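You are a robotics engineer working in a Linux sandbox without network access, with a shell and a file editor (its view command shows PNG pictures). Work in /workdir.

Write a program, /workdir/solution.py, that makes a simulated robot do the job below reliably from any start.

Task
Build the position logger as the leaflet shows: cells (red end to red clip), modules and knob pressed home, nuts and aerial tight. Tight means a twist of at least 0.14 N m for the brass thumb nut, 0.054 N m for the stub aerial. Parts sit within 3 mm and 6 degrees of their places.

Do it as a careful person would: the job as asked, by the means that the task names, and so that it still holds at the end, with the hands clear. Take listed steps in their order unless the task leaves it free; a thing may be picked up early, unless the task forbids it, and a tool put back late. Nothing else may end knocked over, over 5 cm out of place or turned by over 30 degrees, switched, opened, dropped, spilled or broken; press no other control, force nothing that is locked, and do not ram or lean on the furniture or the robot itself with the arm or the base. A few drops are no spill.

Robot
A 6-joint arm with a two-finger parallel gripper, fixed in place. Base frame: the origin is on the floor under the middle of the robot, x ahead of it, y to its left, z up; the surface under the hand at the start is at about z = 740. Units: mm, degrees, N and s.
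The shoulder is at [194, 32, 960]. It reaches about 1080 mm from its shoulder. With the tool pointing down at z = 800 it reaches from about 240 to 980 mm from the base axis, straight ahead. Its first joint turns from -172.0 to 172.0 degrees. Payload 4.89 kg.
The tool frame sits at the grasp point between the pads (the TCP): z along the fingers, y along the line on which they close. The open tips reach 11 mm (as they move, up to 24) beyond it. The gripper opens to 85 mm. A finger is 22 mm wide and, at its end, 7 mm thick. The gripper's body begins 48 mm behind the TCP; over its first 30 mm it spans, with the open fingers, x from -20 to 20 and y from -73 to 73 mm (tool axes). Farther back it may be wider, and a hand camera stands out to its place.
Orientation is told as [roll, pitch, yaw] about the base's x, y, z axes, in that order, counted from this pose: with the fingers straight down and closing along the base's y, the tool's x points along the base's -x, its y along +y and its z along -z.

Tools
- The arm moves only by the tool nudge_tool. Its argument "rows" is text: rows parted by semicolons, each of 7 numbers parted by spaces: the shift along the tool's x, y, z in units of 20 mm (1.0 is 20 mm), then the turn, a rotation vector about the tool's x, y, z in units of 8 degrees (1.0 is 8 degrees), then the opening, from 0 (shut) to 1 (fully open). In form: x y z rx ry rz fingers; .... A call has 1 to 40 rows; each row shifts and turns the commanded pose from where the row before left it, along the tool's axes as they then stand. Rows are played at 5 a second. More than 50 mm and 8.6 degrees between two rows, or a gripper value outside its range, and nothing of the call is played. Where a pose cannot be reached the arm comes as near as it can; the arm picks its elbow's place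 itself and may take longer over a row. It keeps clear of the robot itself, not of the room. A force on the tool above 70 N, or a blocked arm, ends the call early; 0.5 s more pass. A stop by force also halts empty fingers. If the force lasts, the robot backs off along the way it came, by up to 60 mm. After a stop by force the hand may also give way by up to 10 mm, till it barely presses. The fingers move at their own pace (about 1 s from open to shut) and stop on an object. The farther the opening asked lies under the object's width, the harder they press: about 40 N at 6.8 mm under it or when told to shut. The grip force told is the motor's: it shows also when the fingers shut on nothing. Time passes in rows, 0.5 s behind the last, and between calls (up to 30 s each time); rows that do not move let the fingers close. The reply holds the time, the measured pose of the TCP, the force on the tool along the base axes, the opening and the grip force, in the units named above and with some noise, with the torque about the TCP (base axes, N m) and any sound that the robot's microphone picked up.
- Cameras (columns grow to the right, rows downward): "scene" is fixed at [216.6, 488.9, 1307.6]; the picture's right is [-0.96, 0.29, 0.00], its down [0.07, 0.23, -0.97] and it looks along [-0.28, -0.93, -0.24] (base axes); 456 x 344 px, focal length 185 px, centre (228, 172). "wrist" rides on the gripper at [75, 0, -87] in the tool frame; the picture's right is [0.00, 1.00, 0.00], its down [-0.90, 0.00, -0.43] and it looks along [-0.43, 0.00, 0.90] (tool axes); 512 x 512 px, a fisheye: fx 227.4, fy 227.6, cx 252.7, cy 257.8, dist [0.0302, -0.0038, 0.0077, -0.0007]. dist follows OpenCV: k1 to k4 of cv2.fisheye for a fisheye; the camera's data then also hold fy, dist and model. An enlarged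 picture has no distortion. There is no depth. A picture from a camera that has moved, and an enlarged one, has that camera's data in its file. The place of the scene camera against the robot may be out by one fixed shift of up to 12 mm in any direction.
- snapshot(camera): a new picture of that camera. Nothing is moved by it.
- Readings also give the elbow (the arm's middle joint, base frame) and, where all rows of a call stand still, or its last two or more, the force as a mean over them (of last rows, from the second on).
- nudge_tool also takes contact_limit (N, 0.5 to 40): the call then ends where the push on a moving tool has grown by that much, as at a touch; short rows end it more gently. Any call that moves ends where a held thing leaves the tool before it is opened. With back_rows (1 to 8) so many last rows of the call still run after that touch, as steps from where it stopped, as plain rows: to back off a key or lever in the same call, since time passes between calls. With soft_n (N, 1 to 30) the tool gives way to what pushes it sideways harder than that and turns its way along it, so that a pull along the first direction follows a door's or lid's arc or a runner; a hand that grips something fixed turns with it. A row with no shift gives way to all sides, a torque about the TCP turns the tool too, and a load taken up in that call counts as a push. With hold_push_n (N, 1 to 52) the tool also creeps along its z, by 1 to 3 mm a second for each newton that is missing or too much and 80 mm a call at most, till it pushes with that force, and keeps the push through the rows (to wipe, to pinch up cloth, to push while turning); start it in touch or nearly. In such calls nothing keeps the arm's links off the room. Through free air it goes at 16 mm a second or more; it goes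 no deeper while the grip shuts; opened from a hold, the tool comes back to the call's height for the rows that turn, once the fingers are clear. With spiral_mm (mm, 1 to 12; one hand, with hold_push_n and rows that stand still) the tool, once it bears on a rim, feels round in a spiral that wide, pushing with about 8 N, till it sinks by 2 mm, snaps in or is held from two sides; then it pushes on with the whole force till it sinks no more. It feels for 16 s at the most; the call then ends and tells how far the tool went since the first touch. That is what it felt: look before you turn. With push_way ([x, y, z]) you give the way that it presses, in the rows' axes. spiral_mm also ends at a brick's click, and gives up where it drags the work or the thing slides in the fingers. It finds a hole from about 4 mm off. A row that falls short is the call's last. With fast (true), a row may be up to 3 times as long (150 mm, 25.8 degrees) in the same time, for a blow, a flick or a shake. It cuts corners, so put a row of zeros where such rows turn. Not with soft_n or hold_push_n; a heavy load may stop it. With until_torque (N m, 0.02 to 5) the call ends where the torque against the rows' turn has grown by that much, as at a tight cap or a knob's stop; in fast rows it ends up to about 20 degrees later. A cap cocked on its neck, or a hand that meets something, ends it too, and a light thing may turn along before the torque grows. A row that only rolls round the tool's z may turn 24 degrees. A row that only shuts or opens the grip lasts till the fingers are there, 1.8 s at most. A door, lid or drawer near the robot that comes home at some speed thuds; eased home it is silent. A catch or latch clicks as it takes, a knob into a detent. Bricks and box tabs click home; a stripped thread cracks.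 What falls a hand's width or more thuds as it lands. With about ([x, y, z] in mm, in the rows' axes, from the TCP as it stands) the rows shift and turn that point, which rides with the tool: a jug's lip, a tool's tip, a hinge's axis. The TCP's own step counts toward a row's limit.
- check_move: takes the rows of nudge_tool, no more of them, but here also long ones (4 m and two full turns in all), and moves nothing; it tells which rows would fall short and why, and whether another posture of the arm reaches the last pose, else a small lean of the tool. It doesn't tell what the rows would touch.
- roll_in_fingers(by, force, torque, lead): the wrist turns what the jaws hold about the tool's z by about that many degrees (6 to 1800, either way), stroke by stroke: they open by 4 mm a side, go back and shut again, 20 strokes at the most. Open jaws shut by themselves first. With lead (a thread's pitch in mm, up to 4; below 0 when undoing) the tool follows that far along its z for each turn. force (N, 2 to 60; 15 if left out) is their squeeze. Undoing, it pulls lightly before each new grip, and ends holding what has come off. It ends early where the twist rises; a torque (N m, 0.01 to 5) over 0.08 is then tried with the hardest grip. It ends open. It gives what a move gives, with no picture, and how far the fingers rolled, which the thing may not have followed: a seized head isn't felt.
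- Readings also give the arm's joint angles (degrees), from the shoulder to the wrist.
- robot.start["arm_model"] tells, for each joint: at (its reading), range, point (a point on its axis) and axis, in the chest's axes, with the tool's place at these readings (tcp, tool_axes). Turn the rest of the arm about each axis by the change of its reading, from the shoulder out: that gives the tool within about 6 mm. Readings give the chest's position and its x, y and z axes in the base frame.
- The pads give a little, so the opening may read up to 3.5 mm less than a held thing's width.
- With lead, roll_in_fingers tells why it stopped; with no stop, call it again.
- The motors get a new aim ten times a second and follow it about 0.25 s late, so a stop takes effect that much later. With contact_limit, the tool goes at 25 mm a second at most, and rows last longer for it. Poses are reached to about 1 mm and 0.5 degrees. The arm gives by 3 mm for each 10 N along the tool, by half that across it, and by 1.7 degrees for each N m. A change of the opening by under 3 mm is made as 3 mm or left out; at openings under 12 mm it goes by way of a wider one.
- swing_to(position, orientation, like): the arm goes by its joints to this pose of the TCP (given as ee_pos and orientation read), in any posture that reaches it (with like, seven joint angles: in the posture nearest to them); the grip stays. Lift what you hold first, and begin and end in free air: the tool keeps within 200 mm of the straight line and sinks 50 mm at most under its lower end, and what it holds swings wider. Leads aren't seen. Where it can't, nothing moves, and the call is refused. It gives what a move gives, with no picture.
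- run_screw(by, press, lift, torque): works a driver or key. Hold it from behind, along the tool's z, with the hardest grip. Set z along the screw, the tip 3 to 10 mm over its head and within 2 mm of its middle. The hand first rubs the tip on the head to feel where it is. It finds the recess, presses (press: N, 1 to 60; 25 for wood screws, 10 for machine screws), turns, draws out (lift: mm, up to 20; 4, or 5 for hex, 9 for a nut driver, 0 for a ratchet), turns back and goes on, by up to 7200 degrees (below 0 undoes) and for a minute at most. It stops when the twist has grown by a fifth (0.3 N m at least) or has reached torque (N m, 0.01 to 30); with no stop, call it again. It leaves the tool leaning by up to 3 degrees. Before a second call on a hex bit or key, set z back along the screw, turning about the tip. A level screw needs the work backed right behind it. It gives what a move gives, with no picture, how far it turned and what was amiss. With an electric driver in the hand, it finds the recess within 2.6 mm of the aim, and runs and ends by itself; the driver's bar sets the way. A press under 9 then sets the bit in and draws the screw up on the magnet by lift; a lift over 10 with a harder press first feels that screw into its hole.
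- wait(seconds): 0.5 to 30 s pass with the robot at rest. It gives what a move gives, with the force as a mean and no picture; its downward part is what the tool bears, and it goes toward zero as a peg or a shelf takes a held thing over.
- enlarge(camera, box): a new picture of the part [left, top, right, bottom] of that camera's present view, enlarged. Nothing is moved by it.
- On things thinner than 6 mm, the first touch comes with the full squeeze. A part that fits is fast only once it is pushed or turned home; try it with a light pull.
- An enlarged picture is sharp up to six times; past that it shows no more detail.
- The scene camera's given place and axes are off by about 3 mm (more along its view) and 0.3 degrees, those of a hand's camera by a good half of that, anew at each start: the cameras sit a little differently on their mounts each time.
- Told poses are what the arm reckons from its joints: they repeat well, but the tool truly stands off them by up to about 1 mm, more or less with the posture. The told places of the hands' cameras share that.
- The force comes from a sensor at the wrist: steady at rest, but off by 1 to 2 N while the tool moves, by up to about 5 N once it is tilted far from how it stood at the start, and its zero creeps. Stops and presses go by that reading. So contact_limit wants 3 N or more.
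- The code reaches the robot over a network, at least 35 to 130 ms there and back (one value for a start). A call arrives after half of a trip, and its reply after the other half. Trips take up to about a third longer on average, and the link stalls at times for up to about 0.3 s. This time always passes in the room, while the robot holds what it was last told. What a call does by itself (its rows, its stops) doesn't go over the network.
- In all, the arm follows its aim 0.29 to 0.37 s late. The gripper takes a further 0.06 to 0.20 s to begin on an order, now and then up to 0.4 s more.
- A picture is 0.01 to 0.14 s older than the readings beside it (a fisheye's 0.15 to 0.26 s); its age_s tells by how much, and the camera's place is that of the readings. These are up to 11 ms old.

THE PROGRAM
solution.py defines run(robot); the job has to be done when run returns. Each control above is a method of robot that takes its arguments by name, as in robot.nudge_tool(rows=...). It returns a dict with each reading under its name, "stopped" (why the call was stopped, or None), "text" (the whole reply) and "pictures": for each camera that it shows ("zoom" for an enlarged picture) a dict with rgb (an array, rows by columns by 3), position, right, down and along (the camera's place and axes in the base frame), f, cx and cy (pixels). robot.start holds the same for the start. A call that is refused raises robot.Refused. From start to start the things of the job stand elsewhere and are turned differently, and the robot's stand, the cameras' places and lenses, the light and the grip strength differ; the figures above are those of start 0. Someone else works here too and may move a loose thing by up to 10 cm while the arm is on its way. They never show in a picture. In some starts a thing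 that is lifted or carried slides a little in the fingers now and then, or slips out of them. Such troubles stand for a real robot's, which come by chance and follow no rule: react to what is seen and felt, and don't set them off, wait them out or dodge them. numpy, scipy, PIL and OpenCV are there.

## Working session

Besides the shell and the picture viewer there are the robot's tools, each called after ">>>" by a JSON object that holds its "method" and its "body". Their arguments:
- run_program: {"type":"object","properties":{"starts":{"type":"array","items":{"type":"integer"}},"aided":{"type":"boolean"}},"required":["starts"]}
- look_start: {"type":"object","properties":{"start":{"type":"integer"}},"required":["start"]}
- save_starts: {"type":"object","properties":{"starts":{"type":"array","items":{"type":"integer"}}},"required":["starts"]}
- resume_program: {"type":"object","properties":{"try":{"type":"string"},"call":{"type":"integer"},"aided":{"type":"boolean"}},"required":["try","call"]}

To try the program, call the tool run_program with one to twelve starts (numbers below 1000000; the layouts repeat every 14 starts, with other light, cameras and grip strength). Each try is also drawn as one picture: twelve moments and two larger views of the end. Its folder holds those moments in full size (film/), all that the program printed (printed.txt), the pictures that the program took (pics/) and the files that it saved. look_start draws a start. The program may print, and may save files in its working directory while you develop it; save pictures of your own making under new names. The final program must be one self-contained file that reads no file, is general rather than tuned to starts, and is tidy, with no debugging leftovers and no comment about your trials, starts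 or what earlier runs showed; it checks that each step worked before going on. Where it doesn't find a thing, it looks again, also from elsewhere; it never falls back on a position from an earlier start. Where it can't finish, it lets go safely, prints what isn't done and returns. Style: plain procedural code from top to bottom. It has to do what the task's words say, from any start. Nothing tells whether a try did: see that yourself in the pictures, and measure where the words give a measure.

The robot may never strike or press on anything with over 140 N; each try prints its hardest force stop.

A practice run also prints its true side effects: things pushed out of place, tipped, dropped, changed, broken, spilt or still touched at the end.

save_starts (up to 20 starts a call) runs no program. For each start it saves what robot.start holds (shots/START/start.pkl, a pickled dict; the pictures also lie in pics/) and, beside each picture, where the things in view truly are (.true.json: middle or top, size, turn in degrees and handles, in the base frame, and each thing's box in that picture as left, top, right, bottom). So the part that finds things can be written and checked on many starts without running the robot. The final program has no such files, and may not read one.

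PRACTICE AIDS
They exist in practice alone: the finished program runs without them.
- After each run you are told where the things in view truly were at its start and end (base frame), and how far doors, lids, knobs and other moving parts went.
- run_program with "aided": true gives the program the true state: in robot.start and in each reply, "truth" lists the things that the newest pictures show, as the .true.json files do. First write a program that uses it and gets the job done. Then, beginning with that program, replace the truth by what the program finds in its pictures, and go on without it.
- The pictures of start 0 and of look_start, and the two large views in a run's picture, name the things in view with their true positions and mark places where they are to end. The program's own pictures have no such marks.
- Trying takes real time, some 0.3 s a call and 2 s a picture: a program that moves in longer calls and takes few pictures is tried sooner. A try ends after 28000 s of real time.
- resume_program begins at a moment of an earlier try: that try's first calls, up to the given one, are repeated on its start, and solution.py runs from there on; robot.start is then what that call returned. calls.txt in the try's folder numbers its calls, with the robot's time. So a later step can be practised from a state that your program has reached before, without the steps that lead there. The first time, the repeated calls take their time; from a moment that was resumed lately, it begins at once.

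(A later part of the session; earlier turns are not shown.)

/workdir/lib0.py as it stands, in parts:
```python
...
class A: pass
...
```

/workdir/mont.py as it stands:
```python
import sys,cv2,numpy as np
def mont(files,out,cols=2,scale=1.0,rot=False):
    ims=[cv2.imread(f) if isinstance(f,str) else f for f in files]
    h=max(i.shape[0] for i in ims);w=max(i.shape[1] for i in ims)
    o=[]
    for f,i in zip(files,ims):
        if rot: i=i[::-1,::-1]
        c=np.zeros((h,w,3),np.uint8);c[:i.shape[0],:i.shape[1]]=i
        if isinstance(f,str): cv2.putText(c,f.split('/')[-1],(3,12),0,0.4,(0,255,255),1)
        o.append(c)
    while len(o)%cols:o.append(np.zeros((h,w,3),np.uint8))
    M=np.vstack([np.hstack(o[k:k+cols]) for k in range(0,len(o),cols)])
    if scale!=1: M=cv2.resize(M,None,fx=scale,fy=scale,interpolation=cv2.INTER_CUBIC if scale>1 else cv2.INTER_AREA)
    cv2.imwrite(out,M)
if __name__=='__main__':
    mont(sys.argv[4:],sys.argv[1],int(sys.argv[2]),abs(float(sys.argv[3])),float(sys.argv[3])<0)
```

```bash
cd /workdir; ls runs/004_start1/pics/*.png; cut -c1-150 runs/004_start1/printed.txt | grep -v "^\[{"; P=($(ls runs/004_start1/pics/*zoom.png)); python3 mont.py v/a.png 3 -1.25 ${P[@]:0:6};  python3 mont.py v/b.png 3 -1.25 ${P[@]:6:9}; python3 mont.py v/c.png 3 -1.25 ${P[@]:15:9}
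```

```text
runs/004_start1/pics/000_scene.png
runs/004_start1/pics/000_wrist.png
runs/004_start1/pics/003_wrist.png
runs/004_start1/pics/004_zoom.png
runs/004_start1/pics/005_zoom.png
runs/004_start1/pics/006_zoom.png
runs/004_start1/pics/007_zoom.png
runs/004_start1/pics/010_wrist.png
runs/004_start1/pics/011_zoom.png
runs/004_start1/pics/012_zoom.png
runs/004_start1/pics/014_wrist.png
runs/004_start1/pics/015_zoom.png
runs/004_start1/pics/016_zoom.png
runs/004_start1/pics/017_zoom.png
runs/004_start1/pics/018_zoom.png
runs/004_start1/pics/019_zoom.png
runs/004_start1/pics/020_zoom.png
runs/004_start1/pics/021_zoom.png
runs/004_start1/pics/022_zoom.png
runs/004_start1/pics/023_zoom.png
runs/004_start1/pics/026_wrist.png
runs/004_start1/pics/027_zoom.png
runs/004_start1/pics/028_zoom.png
runs/004_start1/pics/029_zoom.png
runs/004_start1/pics/030_zoom.png
runs/004_start1/pics/031_zoom.png
runs/004_start1/pics/032_zoom.png
runs/004_start1/pics/033_zoom.png
runs/004_start1/pics/034_zoom.png
cmd [ 400. -390. 1050.] got [400.3, -390.4, 1050.4] [0.0, 0.1, 0.0] None
cmd [ 560. -470. 1020.] got [559.8, -469.6, 1019.6] [0.1, -34.4, 0.2] None
4.27 times; it has an f, cx and cy of its own
4.24 times; it has an f, cx and cy of its own
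4.77 times; it has an f, cx and cy of its own
4.74 times; it has an f, cx and cy of its own
cmd [ 560. -470. 1020.] got [560.1, -470.0, 1020.0] [0.1, -49.7, 0.1] None
4.76 times; it has an f, cx and cy of its own
4.73 times; it has an f, cx and cy of its own
cmd [ 550.4 -480.   909.2] got [550.5, -479.8, 909.4] [-0.2, 25.6, 0.2] None
5.82 times; it has an f, cx and cy of its own [209, 215, 295, 301] [('white pillar', [287.0, -417.0, 752.0]), ('white pillar', [279.0, -507.0, 745.0])
5.34 times; it has an f, cx and cy of its own [261, 173, 347, 259] [('white pillar', [287.0, -417.0, 752.0]), ('white pillar', [279.0, -507.0, 745.0])
5.32 times; it has an f, cx and cy of its own [158, 172, 244, 258] [('white pillar', [287.0, -417.0, 752.0]), ('white pillar', [279.0, -507.0, 745.0])
5.38 times; it has an f, cx and cy of its own [261, 250, 347, 336] [('white pillar', [287.0, -417.0, 752.0]), ('white pillar', [279.0, -507.0, 745.0])
5.38 times; it has an f, cx and cy of its own [158, 249, 244, 335] [('white pillar', [287.0, -417.0, 752.0]), ('white pillar', [279.0, -507.0, 745.0])
4.66 times; it has an f, cx and cy of its own [104, 210, 190, 296] [('white pillar', [287.0, -417.0, 752.0]), ('white pillar', [279.0, -507.0, 745.0])
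4.12 times; it has an f, cx and cy of its own [281, 109, 367, 195] [('white pillar', [287.0, -417.0, 752.0]), ('white pillar', [279.0, -507.0, 745.0])
4.27 times; it has an f, cx and cy of its own [188, 95, 274, 181] [('white pillar', [287.0, -417.0, 752.0]), ('white pillar', [279.0, -507.0, 745.0]),
3.81 times; it has an f, cx and cy of its own [228, 73, 314, 159] [('white pillar', [287.0, -417.0, 752.0]), ('white pillar', [279.0, -507.0, 745.0]),
cmd [ 510.4 -720.   899.2] got [510.0, -715.7, 899.3] [-0.2, 25.4, 0.2] None
7.35 times; it has an f, cx and cy of its own [160, 169, 220, 229] [('white pillar', [287.0, -417.0, 752.0]), ('white pillar', [279.0, -507.0, 745.0])
6.40 times; it has an f, cx and cy of its own [246, 342, 306, 402] [('white pillar', [287.0, -417.0, 752.0]), ('white pillar', [279.0, -507.0, 745.0])
5.94 times; it has an f, cx and cy of its own [315, 326, 375, 386] [('white pillar', [287.0, -417.0, 752.0]), ('white pillar', [279.0, -507.0, 745.0])
7.95 times; it has an f, cx and cy of its own [168, 235, 228, 295] [('white pillar', [287.0, -417.0, 752.0]), ('white pillar', [279.0, -507.0, 745.0])
7.95 times; it has an f, cx and cy of its own [211, 174, 271, 234] [('white pillar', [287.0, -417.0, 752.0]), ('white pillar', [279.0, -507.0, 745.0])
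7.58 times; it has an f, cx and cy of its own [172, 284, 232, 344] [('white pillar', [287.0, -417.0, 752.0]), ('white pillar', [279.0, -507.0, 745.0])
5.32 times; it has an f, cx and cy of its own [288, 96, 348, 156] [('white pillar', [287.0, -417.0, 752.0]), ('white pillar', [279.0, -507.0, 745.0]),
5.13 times; it has an f, cx and cy of its own [241, 72, 301, 132] [('white pillar', [287.0, -417.0, 752.0]), ('white pillar', [279.0, -507.0, 745.0]),
```

View /workdir/v/a.png

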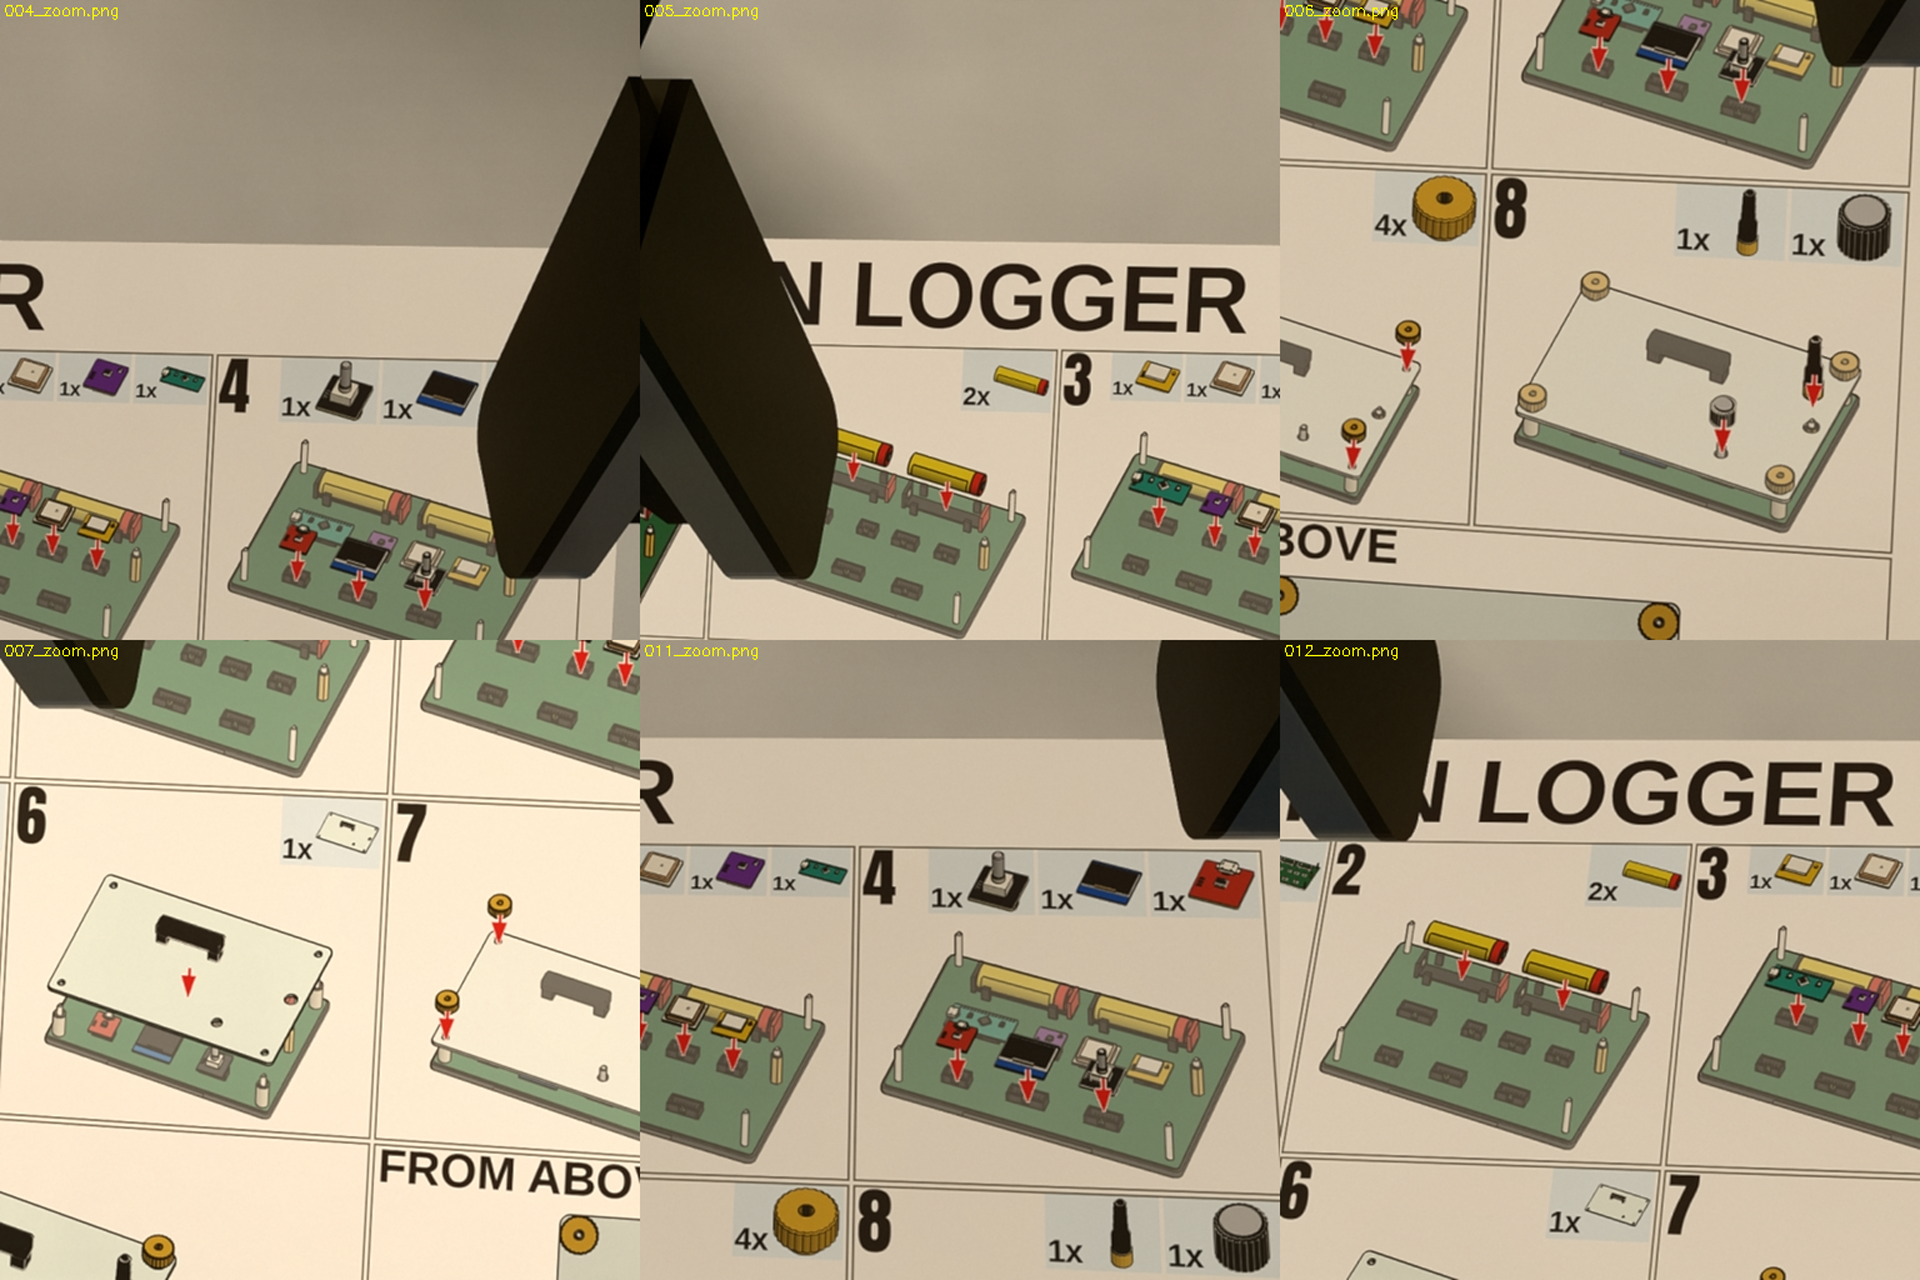

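View /workdir/v/b.png

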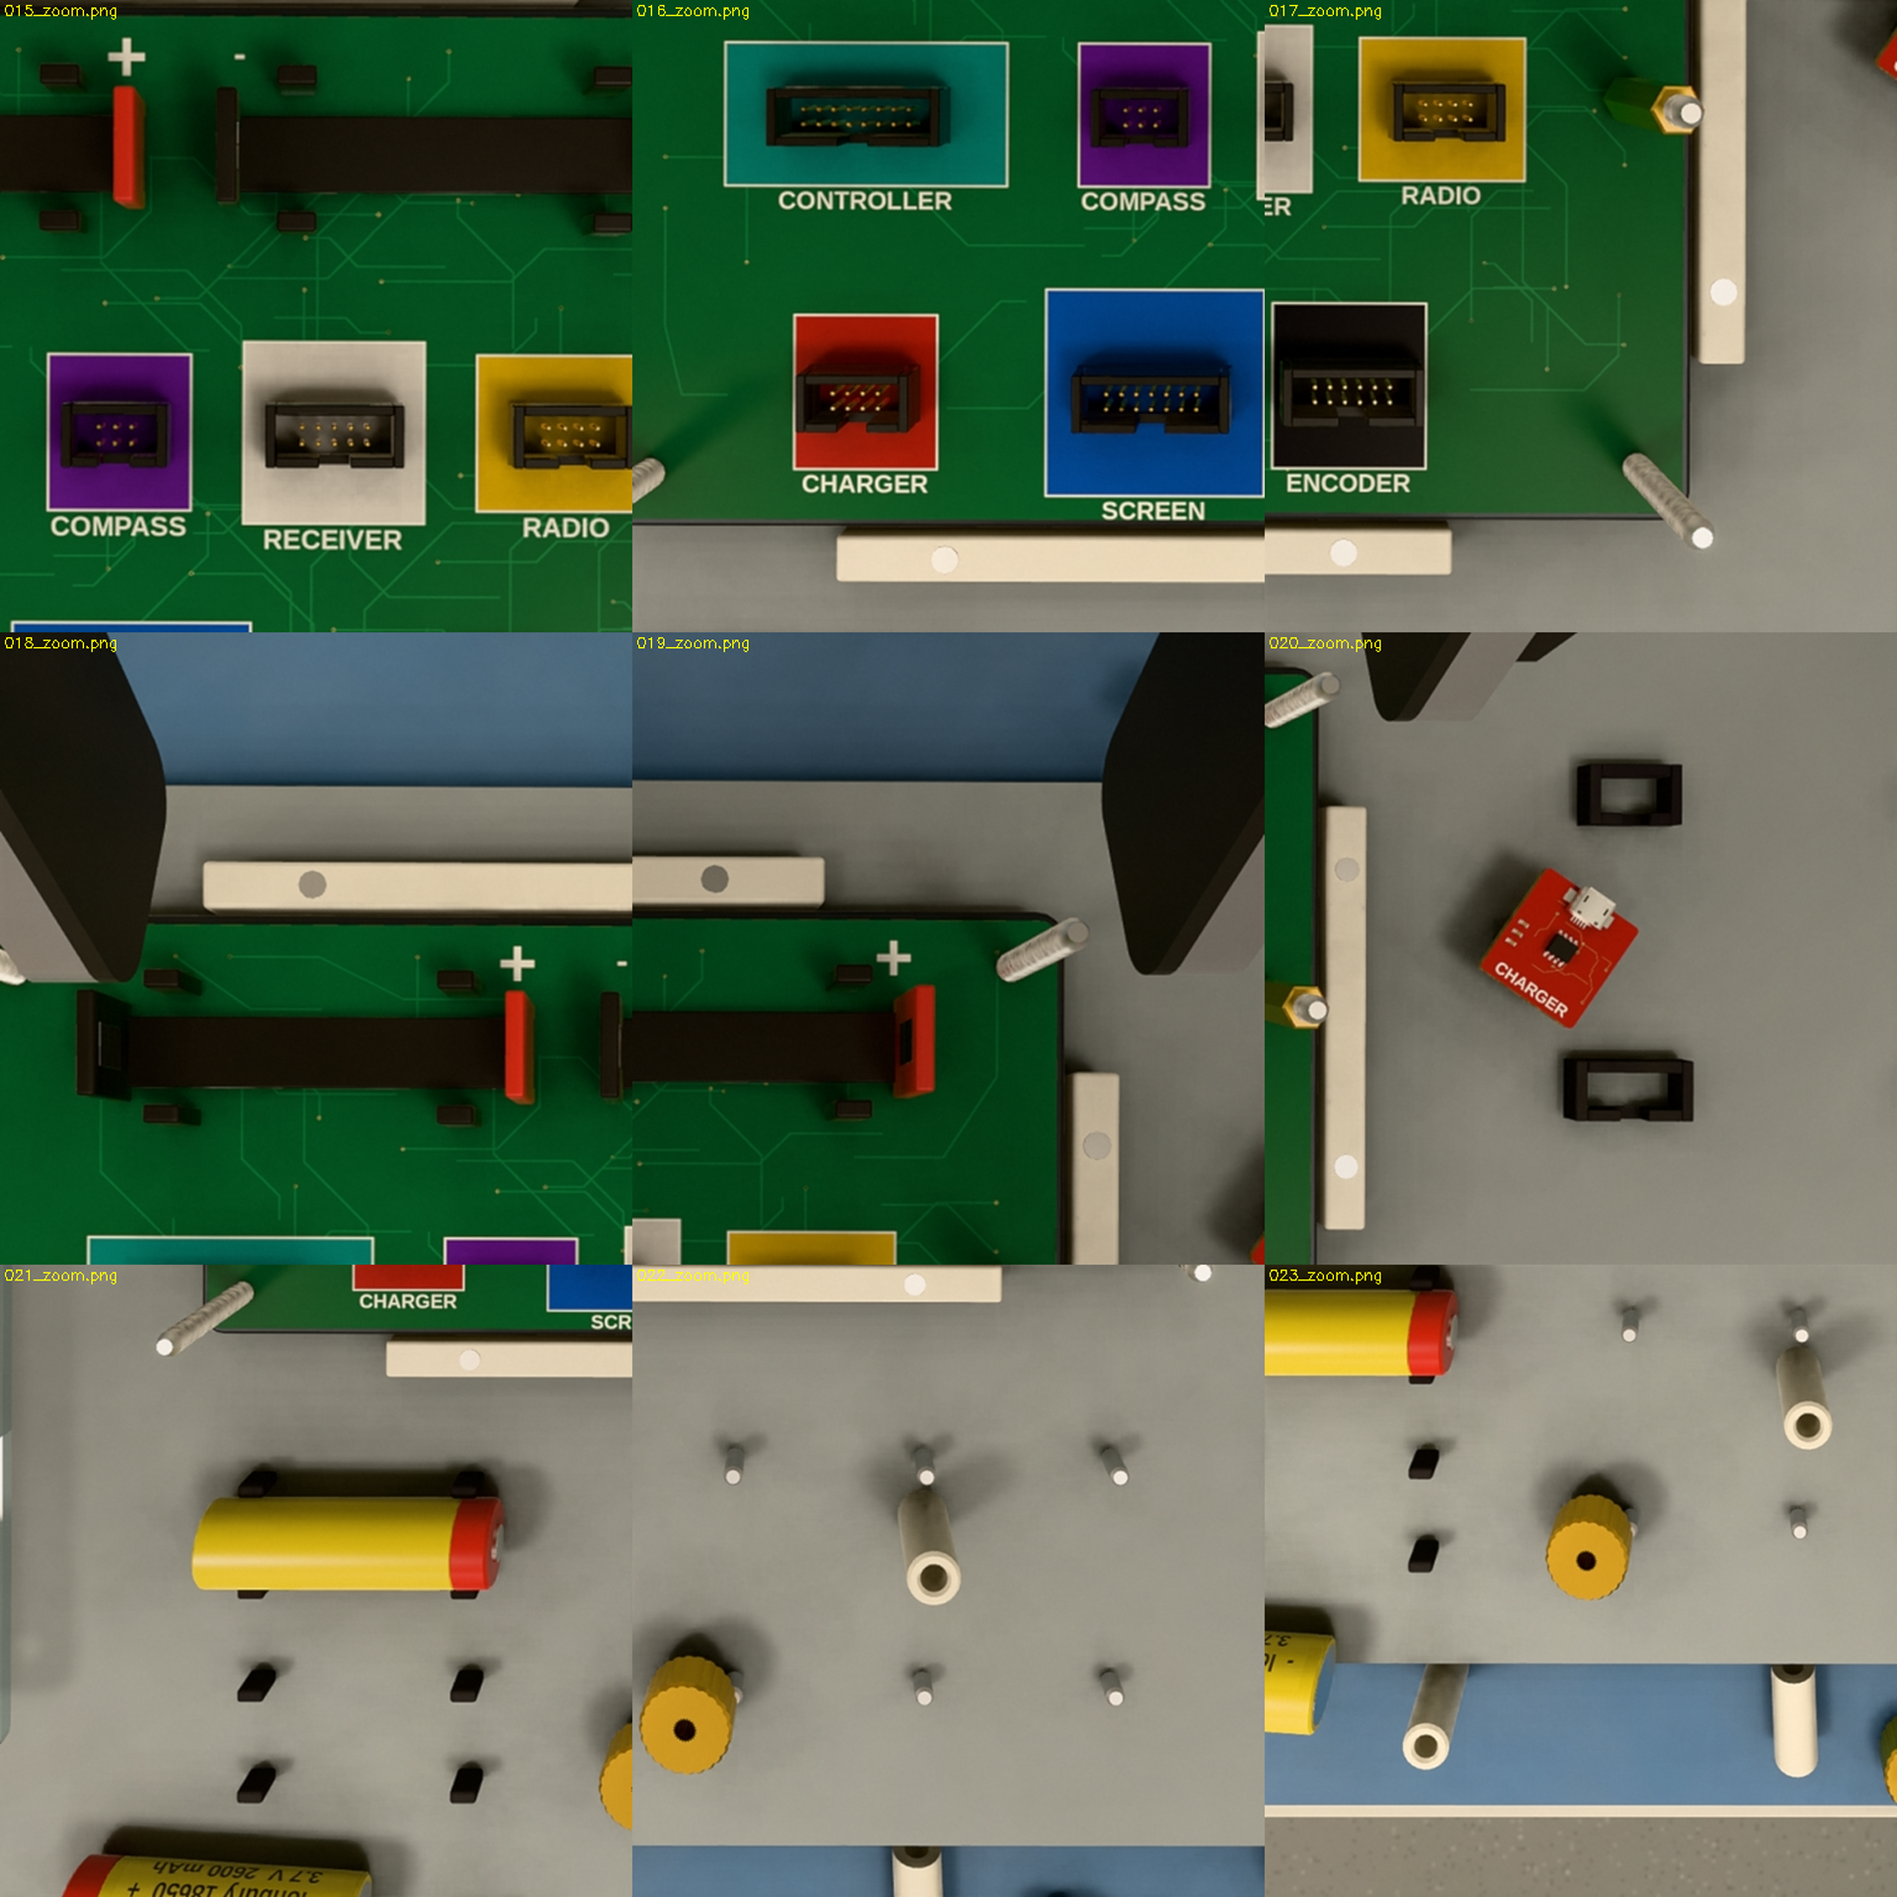

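View /workdir/v/c.png

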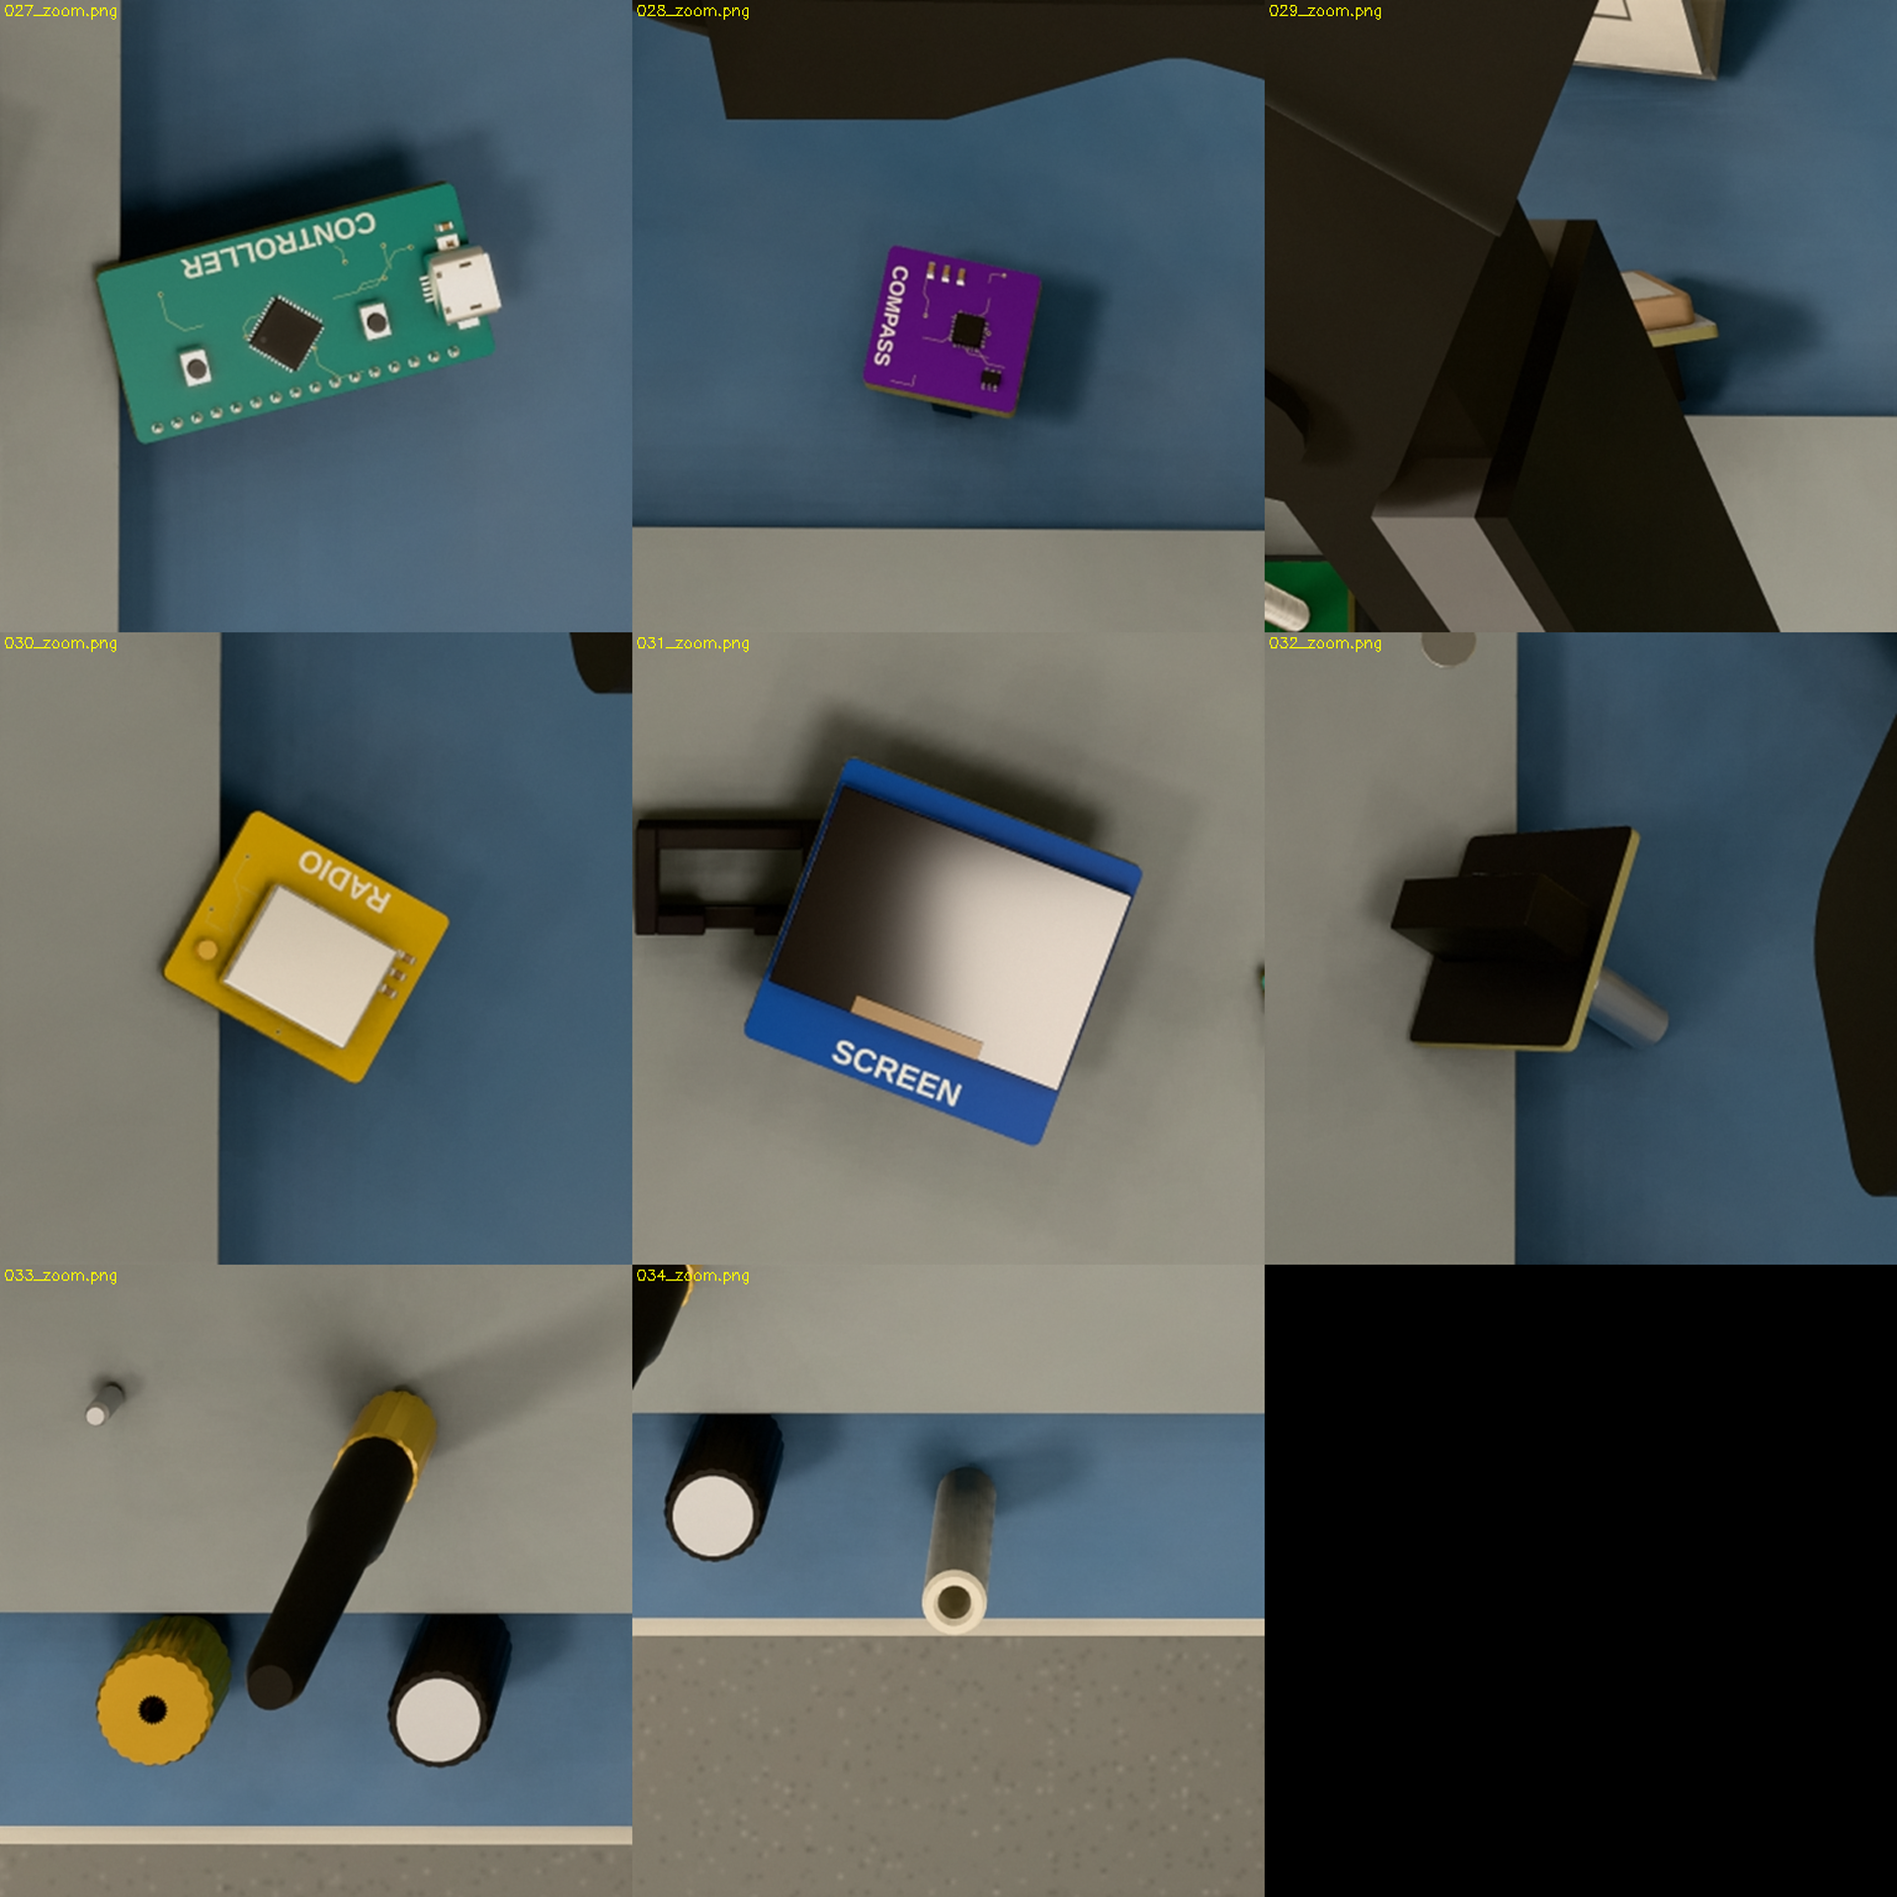

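```bash
cd /workdir; cat > k.py <<'E'
import pickle,numpy as np
from scipy.spatial.transform import Rotation as Rot
np.set_printoptions(precision=2,suppress=True)
for i in [0,1,5,12]:
    s=pickle.load(open(f'shots/{i}/start.pkl','rb')); m=s['arm_model']
    P=np.array(m['point']);A=np.array(m['axis']);R=np.eye(3);t=np.zeros(3)
    print(i,m['range'])
    for j in [0,1,3,4,5,6]:
        print(j,R@P[j]+t,R@A[j])
        Q=Rot.from_rotvec(A[j]*np.radians(-m['at'][j])).as_matrix()
        t=t+R@(P[j]-Q@P[j]);R=R@Q
    print(R@m['tcp']+t,(R@np.array(m['tool_axes']).T).round(3).tolist())
E
python3 k.py; ls -la --time-style=full-iso runs/004_start1/ runs/004_start1/pics | head -20; free -g; pip list 2>/dev/null | head -40
```

```text
0 [[-170.0, 170.0], [-95.0, 112.0], [0.0, 0.0], [2.0, 164.0], [-66.0, 273.0], [-170.0, 170.0], [-175.0, 175.0]]
0 [60.  0.  0.] [0. 0. 1.]
1 [ 60.02 138.01   0.  ] [0. 1. 0.]
3 [ 59.99   7.02 425.03] [ 0.  1. -0.]
4 [ 59.99   6.98 816.99] [-0. -1. -0.]
5 [ 60.07 133.98 816.99] [-1.  0.  0.]
6 [160.03 234.02 817.04] [0. 1. 0.]
[160.02 376.02 817.03] [[-1.0, 0.0, 0.0], [0.0, -0.0, 1.0], [0.0, 1.0, 0.0]]
1 [[-170.0, 170.0], [-95.0, 112.0], [0.0, 0.0], [2.0, 164.0], [-66.0, 273.0], [-170.0, 170.0], [-175.0, 175.0]]
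0 [60.  0.  0.] [0. 0. 1.]
1 [ 60.01 138.03   0.  ] [-0.  1.  0.]
3 [ 59.97   7.02 424.99] [-0.  1. -0.]
4 [ 59.93   7.03 817.02] [ 0. -1.  0.]
5 [ 59.97 133.97 817.02] [-1. -0. -0.]
6 [159.9  233.97 817.06] [-0.  1. -0.]
[159.88 375.97 817.04] [[-1.0, -0.0, -0.0], [-0.0, 0.0, 1.0], [-0.0, 1.0, -0.0]]
5 [[-170.0, 170.0], [-95.0, 112.0], [0.0, 0.0], [2.0, 164.0], [-66.0, 273.0], [-170.0, 170.0], [-175.0, 175.0]]
0 [60.  0.  0.] [0. 0. 1.]
1 [ 59.97 138.04   0.  ] [0. 1. 0.]
3 [ 59.99   6.96 425.03] [ 0.  1. -0.]
4 [ 60.04   6.97 816.99] [-0. -1.  0.]
5 [ 60.11 134.01 816.99] [-1.  0. -0.]
6 [160.13 233.98 816.95] [-0.  1. -0.]
[160.19 376.08 817.  ] [[-1.0, -0.0, -0.0], [-0.0, 0.0, 1.0], [-0.0, 1.0, -0.0]]
12 [[-170.0, 170.0], [-95.0, 112.0], [0.0, 0.0], [2.0, 164.0], [-66.0, 273.0], [-170.0, 170.0], [-175.0, 175.0]]
0 [60.  0.  0.] [0. 0. 1.]
1 [ 59.99 137.96   0.  ] [0. 1. 0.]
3 [ 59.95   6.99 424.96] [ 0.  1. -0.]
4 [ 59.96   6.98 816.98] [-0. -1. -0.]
5 [ 59.9  133.98 816.98] [-1.  0.  0.]
6 [159.94 233.97 817.06] [ 0.  1. -0.]
[159.97 375.97 817.04] [[-1.0, 0.0, 0.0], [0.0, 0.0, 1.0], [0.0, 1.0, -0.0]]
runs/004_start1/:
total 1036
drwxr-xr-x 4 agent agent   4096 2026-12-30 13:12:50.592652219 +0000 .
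drwxr-xr-x 5 agent agent   4096 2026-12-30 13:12:30.704651493 +0000 ..
-rw-r--r-- 1 agent agent    564 1970-01-01 00:00:00.000000000 +0000 calls.txt
drwxr-xr-x 2 agent agent   4096 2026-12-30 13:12:50.584652219 +0000 film
-rw-r--r-- 1 agent agent 972220 1970-01-01 00:00:00.000000000 +0000 film.png
drwxr-xr-x 2 agent agent   4096 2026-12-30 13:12:47.055642627 +0000 pics
-rw-r--r-- 1 agent agent  58067 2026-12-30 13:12:47.060652090 +0000 printed.txt
-rw-r--r-- 1 agent agent   3314 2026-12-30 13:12:30.710956031 +0000 solution.py

runs/004_start1/pics:
total 8148
drwxr-xr-x 2 agent agent   4096 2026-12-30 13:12:47.055642627 +0000 .
drwxr-xr-x 4 agent agent   4096 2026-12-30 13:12:50.592652219 +0000 ..
-rw-r--r-- 1 agent agent    196 1970-01-01 00:00:00.000000000 +0000 000_scene.json
-rw-r--r-- 1 agent agent 221786 1970-01-01 00:00:00.000000000 +0000 000_scene.png
-rw-r--r-- 1 agent agent    272 1970-01-01 00:00:00.000000000 +0000 000_wrist.json
-rw-r--r-- 1 agent agent 307907 1970-01-01 00:00:00.000000000 +0000 000_wrist.png
-rw-r--r-- 1 agent agent    271 1970-01-01 00:00:00.000000000 +0000 003_wrist.json
               total        used        free      shared  buff/cache   available
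Mem:               3           0           3           0           0           3
Swap:              0           0           0
```

```bash
cd /workdir; df -h . | tail -1
cat > lib1.py <<'E'
import numpy as np, cv2, pickle, json, time, types
from scipy.spatial.transform import Rotation as Rot
np.set_printoptions(precision=2,suppress=True,linewidth=200)
R0=np.diag([-1.,1,-1])
def Rof(o): return Rot.from_euler('xyz',o,degrees=True).as_matrix()@R0
def rot(axis,deg): return Rot.from_rotvec(np.asarray(axis,float)*np.radians(deg)).as_matrix()
X,Y,Z=np.eye(3)
S=types.SimpleNamespace(log=[])
BASE=np.array([60.,0,960])
def ik(p,R):
    z=R[:,2]; d=p-242*z-BASE; r=np.hypot(d[0],d[1])
    if r<150: return None
    q1=np.arctan2(d[1],d[0])-np.arcsin(134/r)
    n=np.array([-np.sin(q1),np.cos(q1),0]); e=np.array([np.cos(q1),np.sin(q1),0])
    q5=np.arccos(z@n); a=np.cross(n,z)/np.sin(q5); w=d+100*a
    u,v=w@e,w[2]; c=(u*u+v*v-425**2-392**2)/(2*425*392)
    if abs(c)>1: return None
    q3=np.arccos(c); q2=np.arctan2(u,v)-np.arctan2(392*np.sin(q3),425+392*c)
    q4=q2+q3-np.arctan2(a[2],-a@e)
    q6=np.arctan2(np.cross(a,R[:,0])@z,a@R[:,0])
    return np.degrees([q1,q2,q3,q4,q5,q6])
def fkR(q): return rot(Z,q[0])@rot(Y,q[1]+q[2]-q[3])@rot(-X,q[4])@rot(Y,q[5])@np.array([[-1.,0,0],[0,0,1],[0,1,0]])
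def call(name,**kw):
    r=getattr(S.robot,name)(**kw)
    S.log.append((name,kw,{k:(v if k!='pictures' else {a:{c:d for c,d in b.items() if c!='rgb'} for a,b in v.items()}) for k,v in r.items()}))
    if 'ee_pos' in r: S.r=r
    return r
def save(): pickle.dump(S.log,open('log.pkl','wb'))
def init(robot):
    S.robot=robot; S.r=robot.start; sync(); S.g=min(1,S.r['finger_gap']/85)
def sync(): S.p=np.array(S.r['ee_pos'],float); S.R=Rof(S.r['orientation'])
def txt(rows): return '; '.join(' '.join('%.5f'%v for v in r) for r in rows)
def show(tag=''):
    r=S.r; print(tag,'t',r['time'],'p',r['ee_pos'],r['orientation'],'F',r['ft_force'],'T',r['ft_torque'],'gap',r['finger_gap'],r['gripper_force'],r['stopped'] or '',[l for l in r['text'].split('\n') if not l.startswith(('time','ee_pos','orient','ft_','finger_gap','gripper_f','joint','elbow','chest'))])
def move(p,R=None,g=None,step=45,ang=8,still=0,quiet=False,**kw):
    p=np.array(p,float); R=S.R if R is None else R; g=S.g if g is None else g
    qa,qb=ik(S.p,S.R),ik(p,R)
    assert qb is not None,'unreachable'
    n=max(1,int(np.ceil(np.linalg.norm(p-S.p)/step)))
    big=Rot.from_matrix(S.R.T@R).magnitude()>0.2 or abs(qa[5]-qb[5])>90
    while True:
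        if big: Rs=[fkR(qa+(qb-qa)*i/n) for i in range(n+1)]
        else: Rs=[S.R@Rot.from_rotvec(Rot.from_matrix(S.R.T@R).as_rotvec()*i/n).as_matrix() for i in range(n+1)]
        rv=[Rot.from_matrix(Rs[i].T@Rs[i+1]).as_rotvec(degrees=True) for i in range(n)]
        if max(np.linalg.norm(v) for v in rv)<=ang: break
        n+=1
    rows=[list(Rs[i].T@(p-S.p)/n/20)+list(rv[i]/8)+[g] for i in range(n)]+[[0]*6+[g]]*still
    for i in range(0,len(rows),40): call('nudge_tool',rows=txt(rows[i:i+40]),**kw)
    S.p,S.R,S.g=p,R,g
    if not quiet: show(str(p.round(1)))
    return S.r
def project(c,P):
    P=np.atleast_2d(P)-c['position']
    x,y,z=P@c['right'],P@c['down'],P@c['along']
    if 'dist' in c:
        r=np.hypot(x,y)+1e-9; th=np.arctan2(r,z); k=c['dist']
        td=th*(1+k[0]*th**2+k[1]*th**4+k[2]*th**6+k[3]*th**8)
        return np.stack([c['cx']+c['f']*td*x/r,c['cy']+c['fy']*td*y/r],1)
    return np.stack([c['cx']+c['f']*x/z,c['cy']+c['f']*y/z],1)
CAMP=np.array([75.,0,-87]); CAMA=np.array([-0.43,0,0.903])
def viewpose(target,dist,az,el):
    R=rot(Z,az)@Rof([0,25.5-el,0])
    cam=np.array(target,float)-R@CAMA*dist
    return cam-R@CAMP,R
def snap(): return call('snapshot',camera='wrist')['pictures']['wrist']
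def zoom(px,half):
    b=[int(round(px[0]-half)),int(round(px[1]-half)),int(round(px[0]+half)),int(round(px[1]+half))]
    return call('enlarge',camera='wrist',box=b)['pictures']['zoom']
E
cat lib1.py > solution.py; cat >> solution.py <<'E'
def run(robot):
    init(robot)
    print(ik(S.p,S.R),S.r['joint angles'])
    move([400,-390,1000],Rof([0,0,0]))
    B=[520,-480,760]
    for az,el,d in [(0,0,260),(0,30,260),(-90,0,260),(-90,30,260),(60,30,260),(-160,25,260),(-45,40,280)]:
        p,R=viewpose(B,d,az,el); print(ik(p,R))
        move(p,R,still=3); print(S.r['joint angles'])
        c=snap()
        zoom(project(c,B)[0],105)
        if el==0:
            for P in [[480,-425,760],[480,-535,760],[560,-425,760],[560,-535,760]]: zoom(project(c,P)[0],60)
    move([420,-640,850],Rof([0,0,0]))
    for i in range(3): move(S.p,still=2)
    for i in range(4): move(S.p+[0.3,0,0],still=2)
    for i in range(4): move(S.p-[0.3,0,0],still=2)
    for g in [1,0.7,0.5,0.35,0.2,0.1,0]:
        move([425,-600,800],g=g,still=3); sync()
        move([425,-600,750],step=3,contact_limit=3); sync()
        move(S.p,still=3)
        move(S.p+[0,0,10],still=3)
    save()
E
```

```text
/dev/vda        252G  1.4G   80G   2% /
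```

>>> {"method": "run_program", "body": {"starts": [1]}}

```text
start 1: the program ran to its end; ended at 99 s after 70 calls; force stops 0; side effects: none; picture: runs/005_start1/film.png
truly, at the start (base frame, mm): white pillar middle [287.0, -417.0, 752.0], turned 9.0 degrees; white pillar middle [279.0, -507.0, 745.0], turned -88.0 degrees; white pillar middle [370.0, -507.0, 762.0], turned -54.0 degrees; clear cover middle [445.0, -245.0, 774.0], turned 0.0 degrees; yellow lithium cell middle [384.0, -390.0, 759.0], turned -90.0 degrees; yellow lithium cell middle [300.0, -359.0, 759.0], turned 86.0 degrees; controller module middle [409.0, -791.0, 748.0], turned 105.0 degrees; compass module middle [622.0, -685.0, 747.0], turned 168.0 degrees; receiver module middle [603.0, -598.0, 753.0], turned -64.0 degrees; charger module middle [514.0, -611.0, 757.0], turned -124.0 degrees; screen module middle [419.0, -729.0, 757.0], turned -111.0 degrees; encoder module middle [545.0, -774.0, 754.0], turned -107.0 degrees; brass thumb nut middle [266.0, -539.0, 747.0], turned -45.0 degrees; brass thumb nut middle [276.0, -298.0, 750.0], turned -89.0 degrees; brass thumb nut middle [332.0, -456.0, 757.0], turned -79.0 degrees; brass thumb nut middle [282.0, -600.0, 747.0], turned 33.0 degrees
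truly, at the end (base frame, mm): white pillar middle [287.0, -417.0, 752.0], turned 9.0 degrees; white pillar middle [279.0, -507.0, 745.0], turned -88.0 degrees; white pillar middle [370.0, -507.0, 762.0], turned -54.0 degrees; white pillar middle [273.0, -692.0, 752.0], turned 109.0 degrees; clear cover middle [445.0, -245.0, 774.0], turned 0.0 degrees; yellow lithium cell middle [384.0, -390.0, 759.0], turned -90.0 degrees; yellow lithium cell middle [300.0, -359.0, 759.0], turned 86.0 degrees; controller module middle [409.0, -791.0, 748.0], turned 105.0 degrees; compass module middle [622.0, -685.0, 747.0], turned 168.0 degrees; receiver module middle [604.0, -598.0, 752.0], turned -64.0 degrees; radio module middle [489.0, -779.0, 747.0], turned 61.0 degrees; charger module middle [514.0, -611.0, 757.0], turned -124.0 degrees; screen module middle [419.0, -729.0, 757.0], turned -111.0 degrees; encoder module middle [545.0, -774.0, 754.0], turned -107.0 degrees; brass thumb nut middle [266.0, -539.0, 747.0], turned -45.0 degrees; brass thumb nut middle [276.0, -298.0, 750.0], turned -89.0 degrees
[0.1, 0.0, 0.9] T [0.03, 0.03, 0.0] gap 17.2 0.1 stopped in row 11: the force on the tool changed by as much as was asked; the commanded pose now lies on the row's line, as far along as the tool got ["stopped in row 11: the force on the tool changed by as much as was asked; the commanded pose now lies on the row's line, as far along as the tool got"]
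[ 424.9 -600.1  774.5] t 82.8 p [424.9, -600.2, 774.5] [0.1, 0.1, -0.1] F [-0.2, -0.1, 0.7] T [0.02, -0.02, 0.0] gap 17.2 0.1  ['mean force: [-0.1, -0.02, 0.72]']
[ 424.9 -600.1  784.5] t 84.3 p [424.8, -600.0, 784.4] [0.1, 0.1, -0.2] F [0.1, -0.1, 0.0] T [0.02, 0.01, -0.02] gap 17.2 0.1  ['mean force: [-0.12, -0.01, 0.07]']
[ 425. -600.  800.] t 85.8 p [424.7, -600.0, 799.9] [0.1, 0.1, -0.2] F [-0.1, -0.2, -0.1] T [0.03, 0.0, -0.02] gap 8.8 0.1  ['mean force: [-0.13, -0.05, 0.04]']
[ 425. -600.  750.] t 88.5 p [424.9, -600.0, 774.5] [0.1, 0.1, -0.2] F [0.1, -0.3, 1.1] T [0.04, 0.0, 0.0] gap 8.8 0.1 stopped in row 11: the force on the tool changed by as much as was asked; the commanded pose now lies on the row's line, as far along as the tool got ["stopped in row 11: the force on the tool changed by as much as was asked; the commanded pose now lies on the row's line, as far along as the tool got"]
[ 424.9 -600.   774.5] t 90.0 p [424.9, -600.1, 774.5] [0.1, 0.1, -0.2] F [0.1, -0.2, 0.4] T [0.03, 0.01, 0.0] gap 8.8 0.0  ['mean force: [-0.07, -0.15, 0.69]']
[ 424.9 -600.   784.5] t 91.5 p [425.0, -600.1, 784.4] [0.1, 0.1, -0.2] F [0.1, 0.0, 0.2] T [0.01, 0.02, -0.02] gap 8.8 0.0  ['mean force: [-0.05, 0.14, 0.28]']
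[ 425. -600.  800.] t 93.0 p [425.0, -600.0, 799.4] [0.1, 0.1, -0.2] F [0.0, -0.2, 0.1] T [0.03, 0.0, -0.01] gap 0.0 33.2  ['mean force: [-0.15, -0.03, 0.22]']
[ 425. -600.  750.] t 95.9 p [425.1, -600.1, 774.2] [0.1, 0.1, -0.2] F [-0.4, 0.0, 1.1] T [-0.02, -0.06, 0.0] gap 0.0 33.2 stopped in row 11: the force on the tool changed by as much as was asked; the commanded pose now lies on the row's line, as far along as the tool got ["stopped in row 11: the force on the tool changed by as much as was asked; the commanded pose now lies on the row's line, as far along as the tool got"]
[ 425.1 -600.1  774.2] t 97.4 p [425.1, -600.1, 774.2] [0.1, 0.1, -0.1] F [-0.4, 0.1, 0.5] T [0.0, -0.05, 0.0] gap 0.0 32.9  ['mean force: [-0.46, 0.11, 0.8]']
[ 425.1 -600.1  784.2] t 98.9 p [425.2, -600.4, 784.2] [0.1, 0.1, -0.1] F [-0.2, -0.2, -0.1] T [0.01, -0.02, -0.03] gap 0.0 32.4  ['mean force: [-0.25, -0.02, 0.12]']
```

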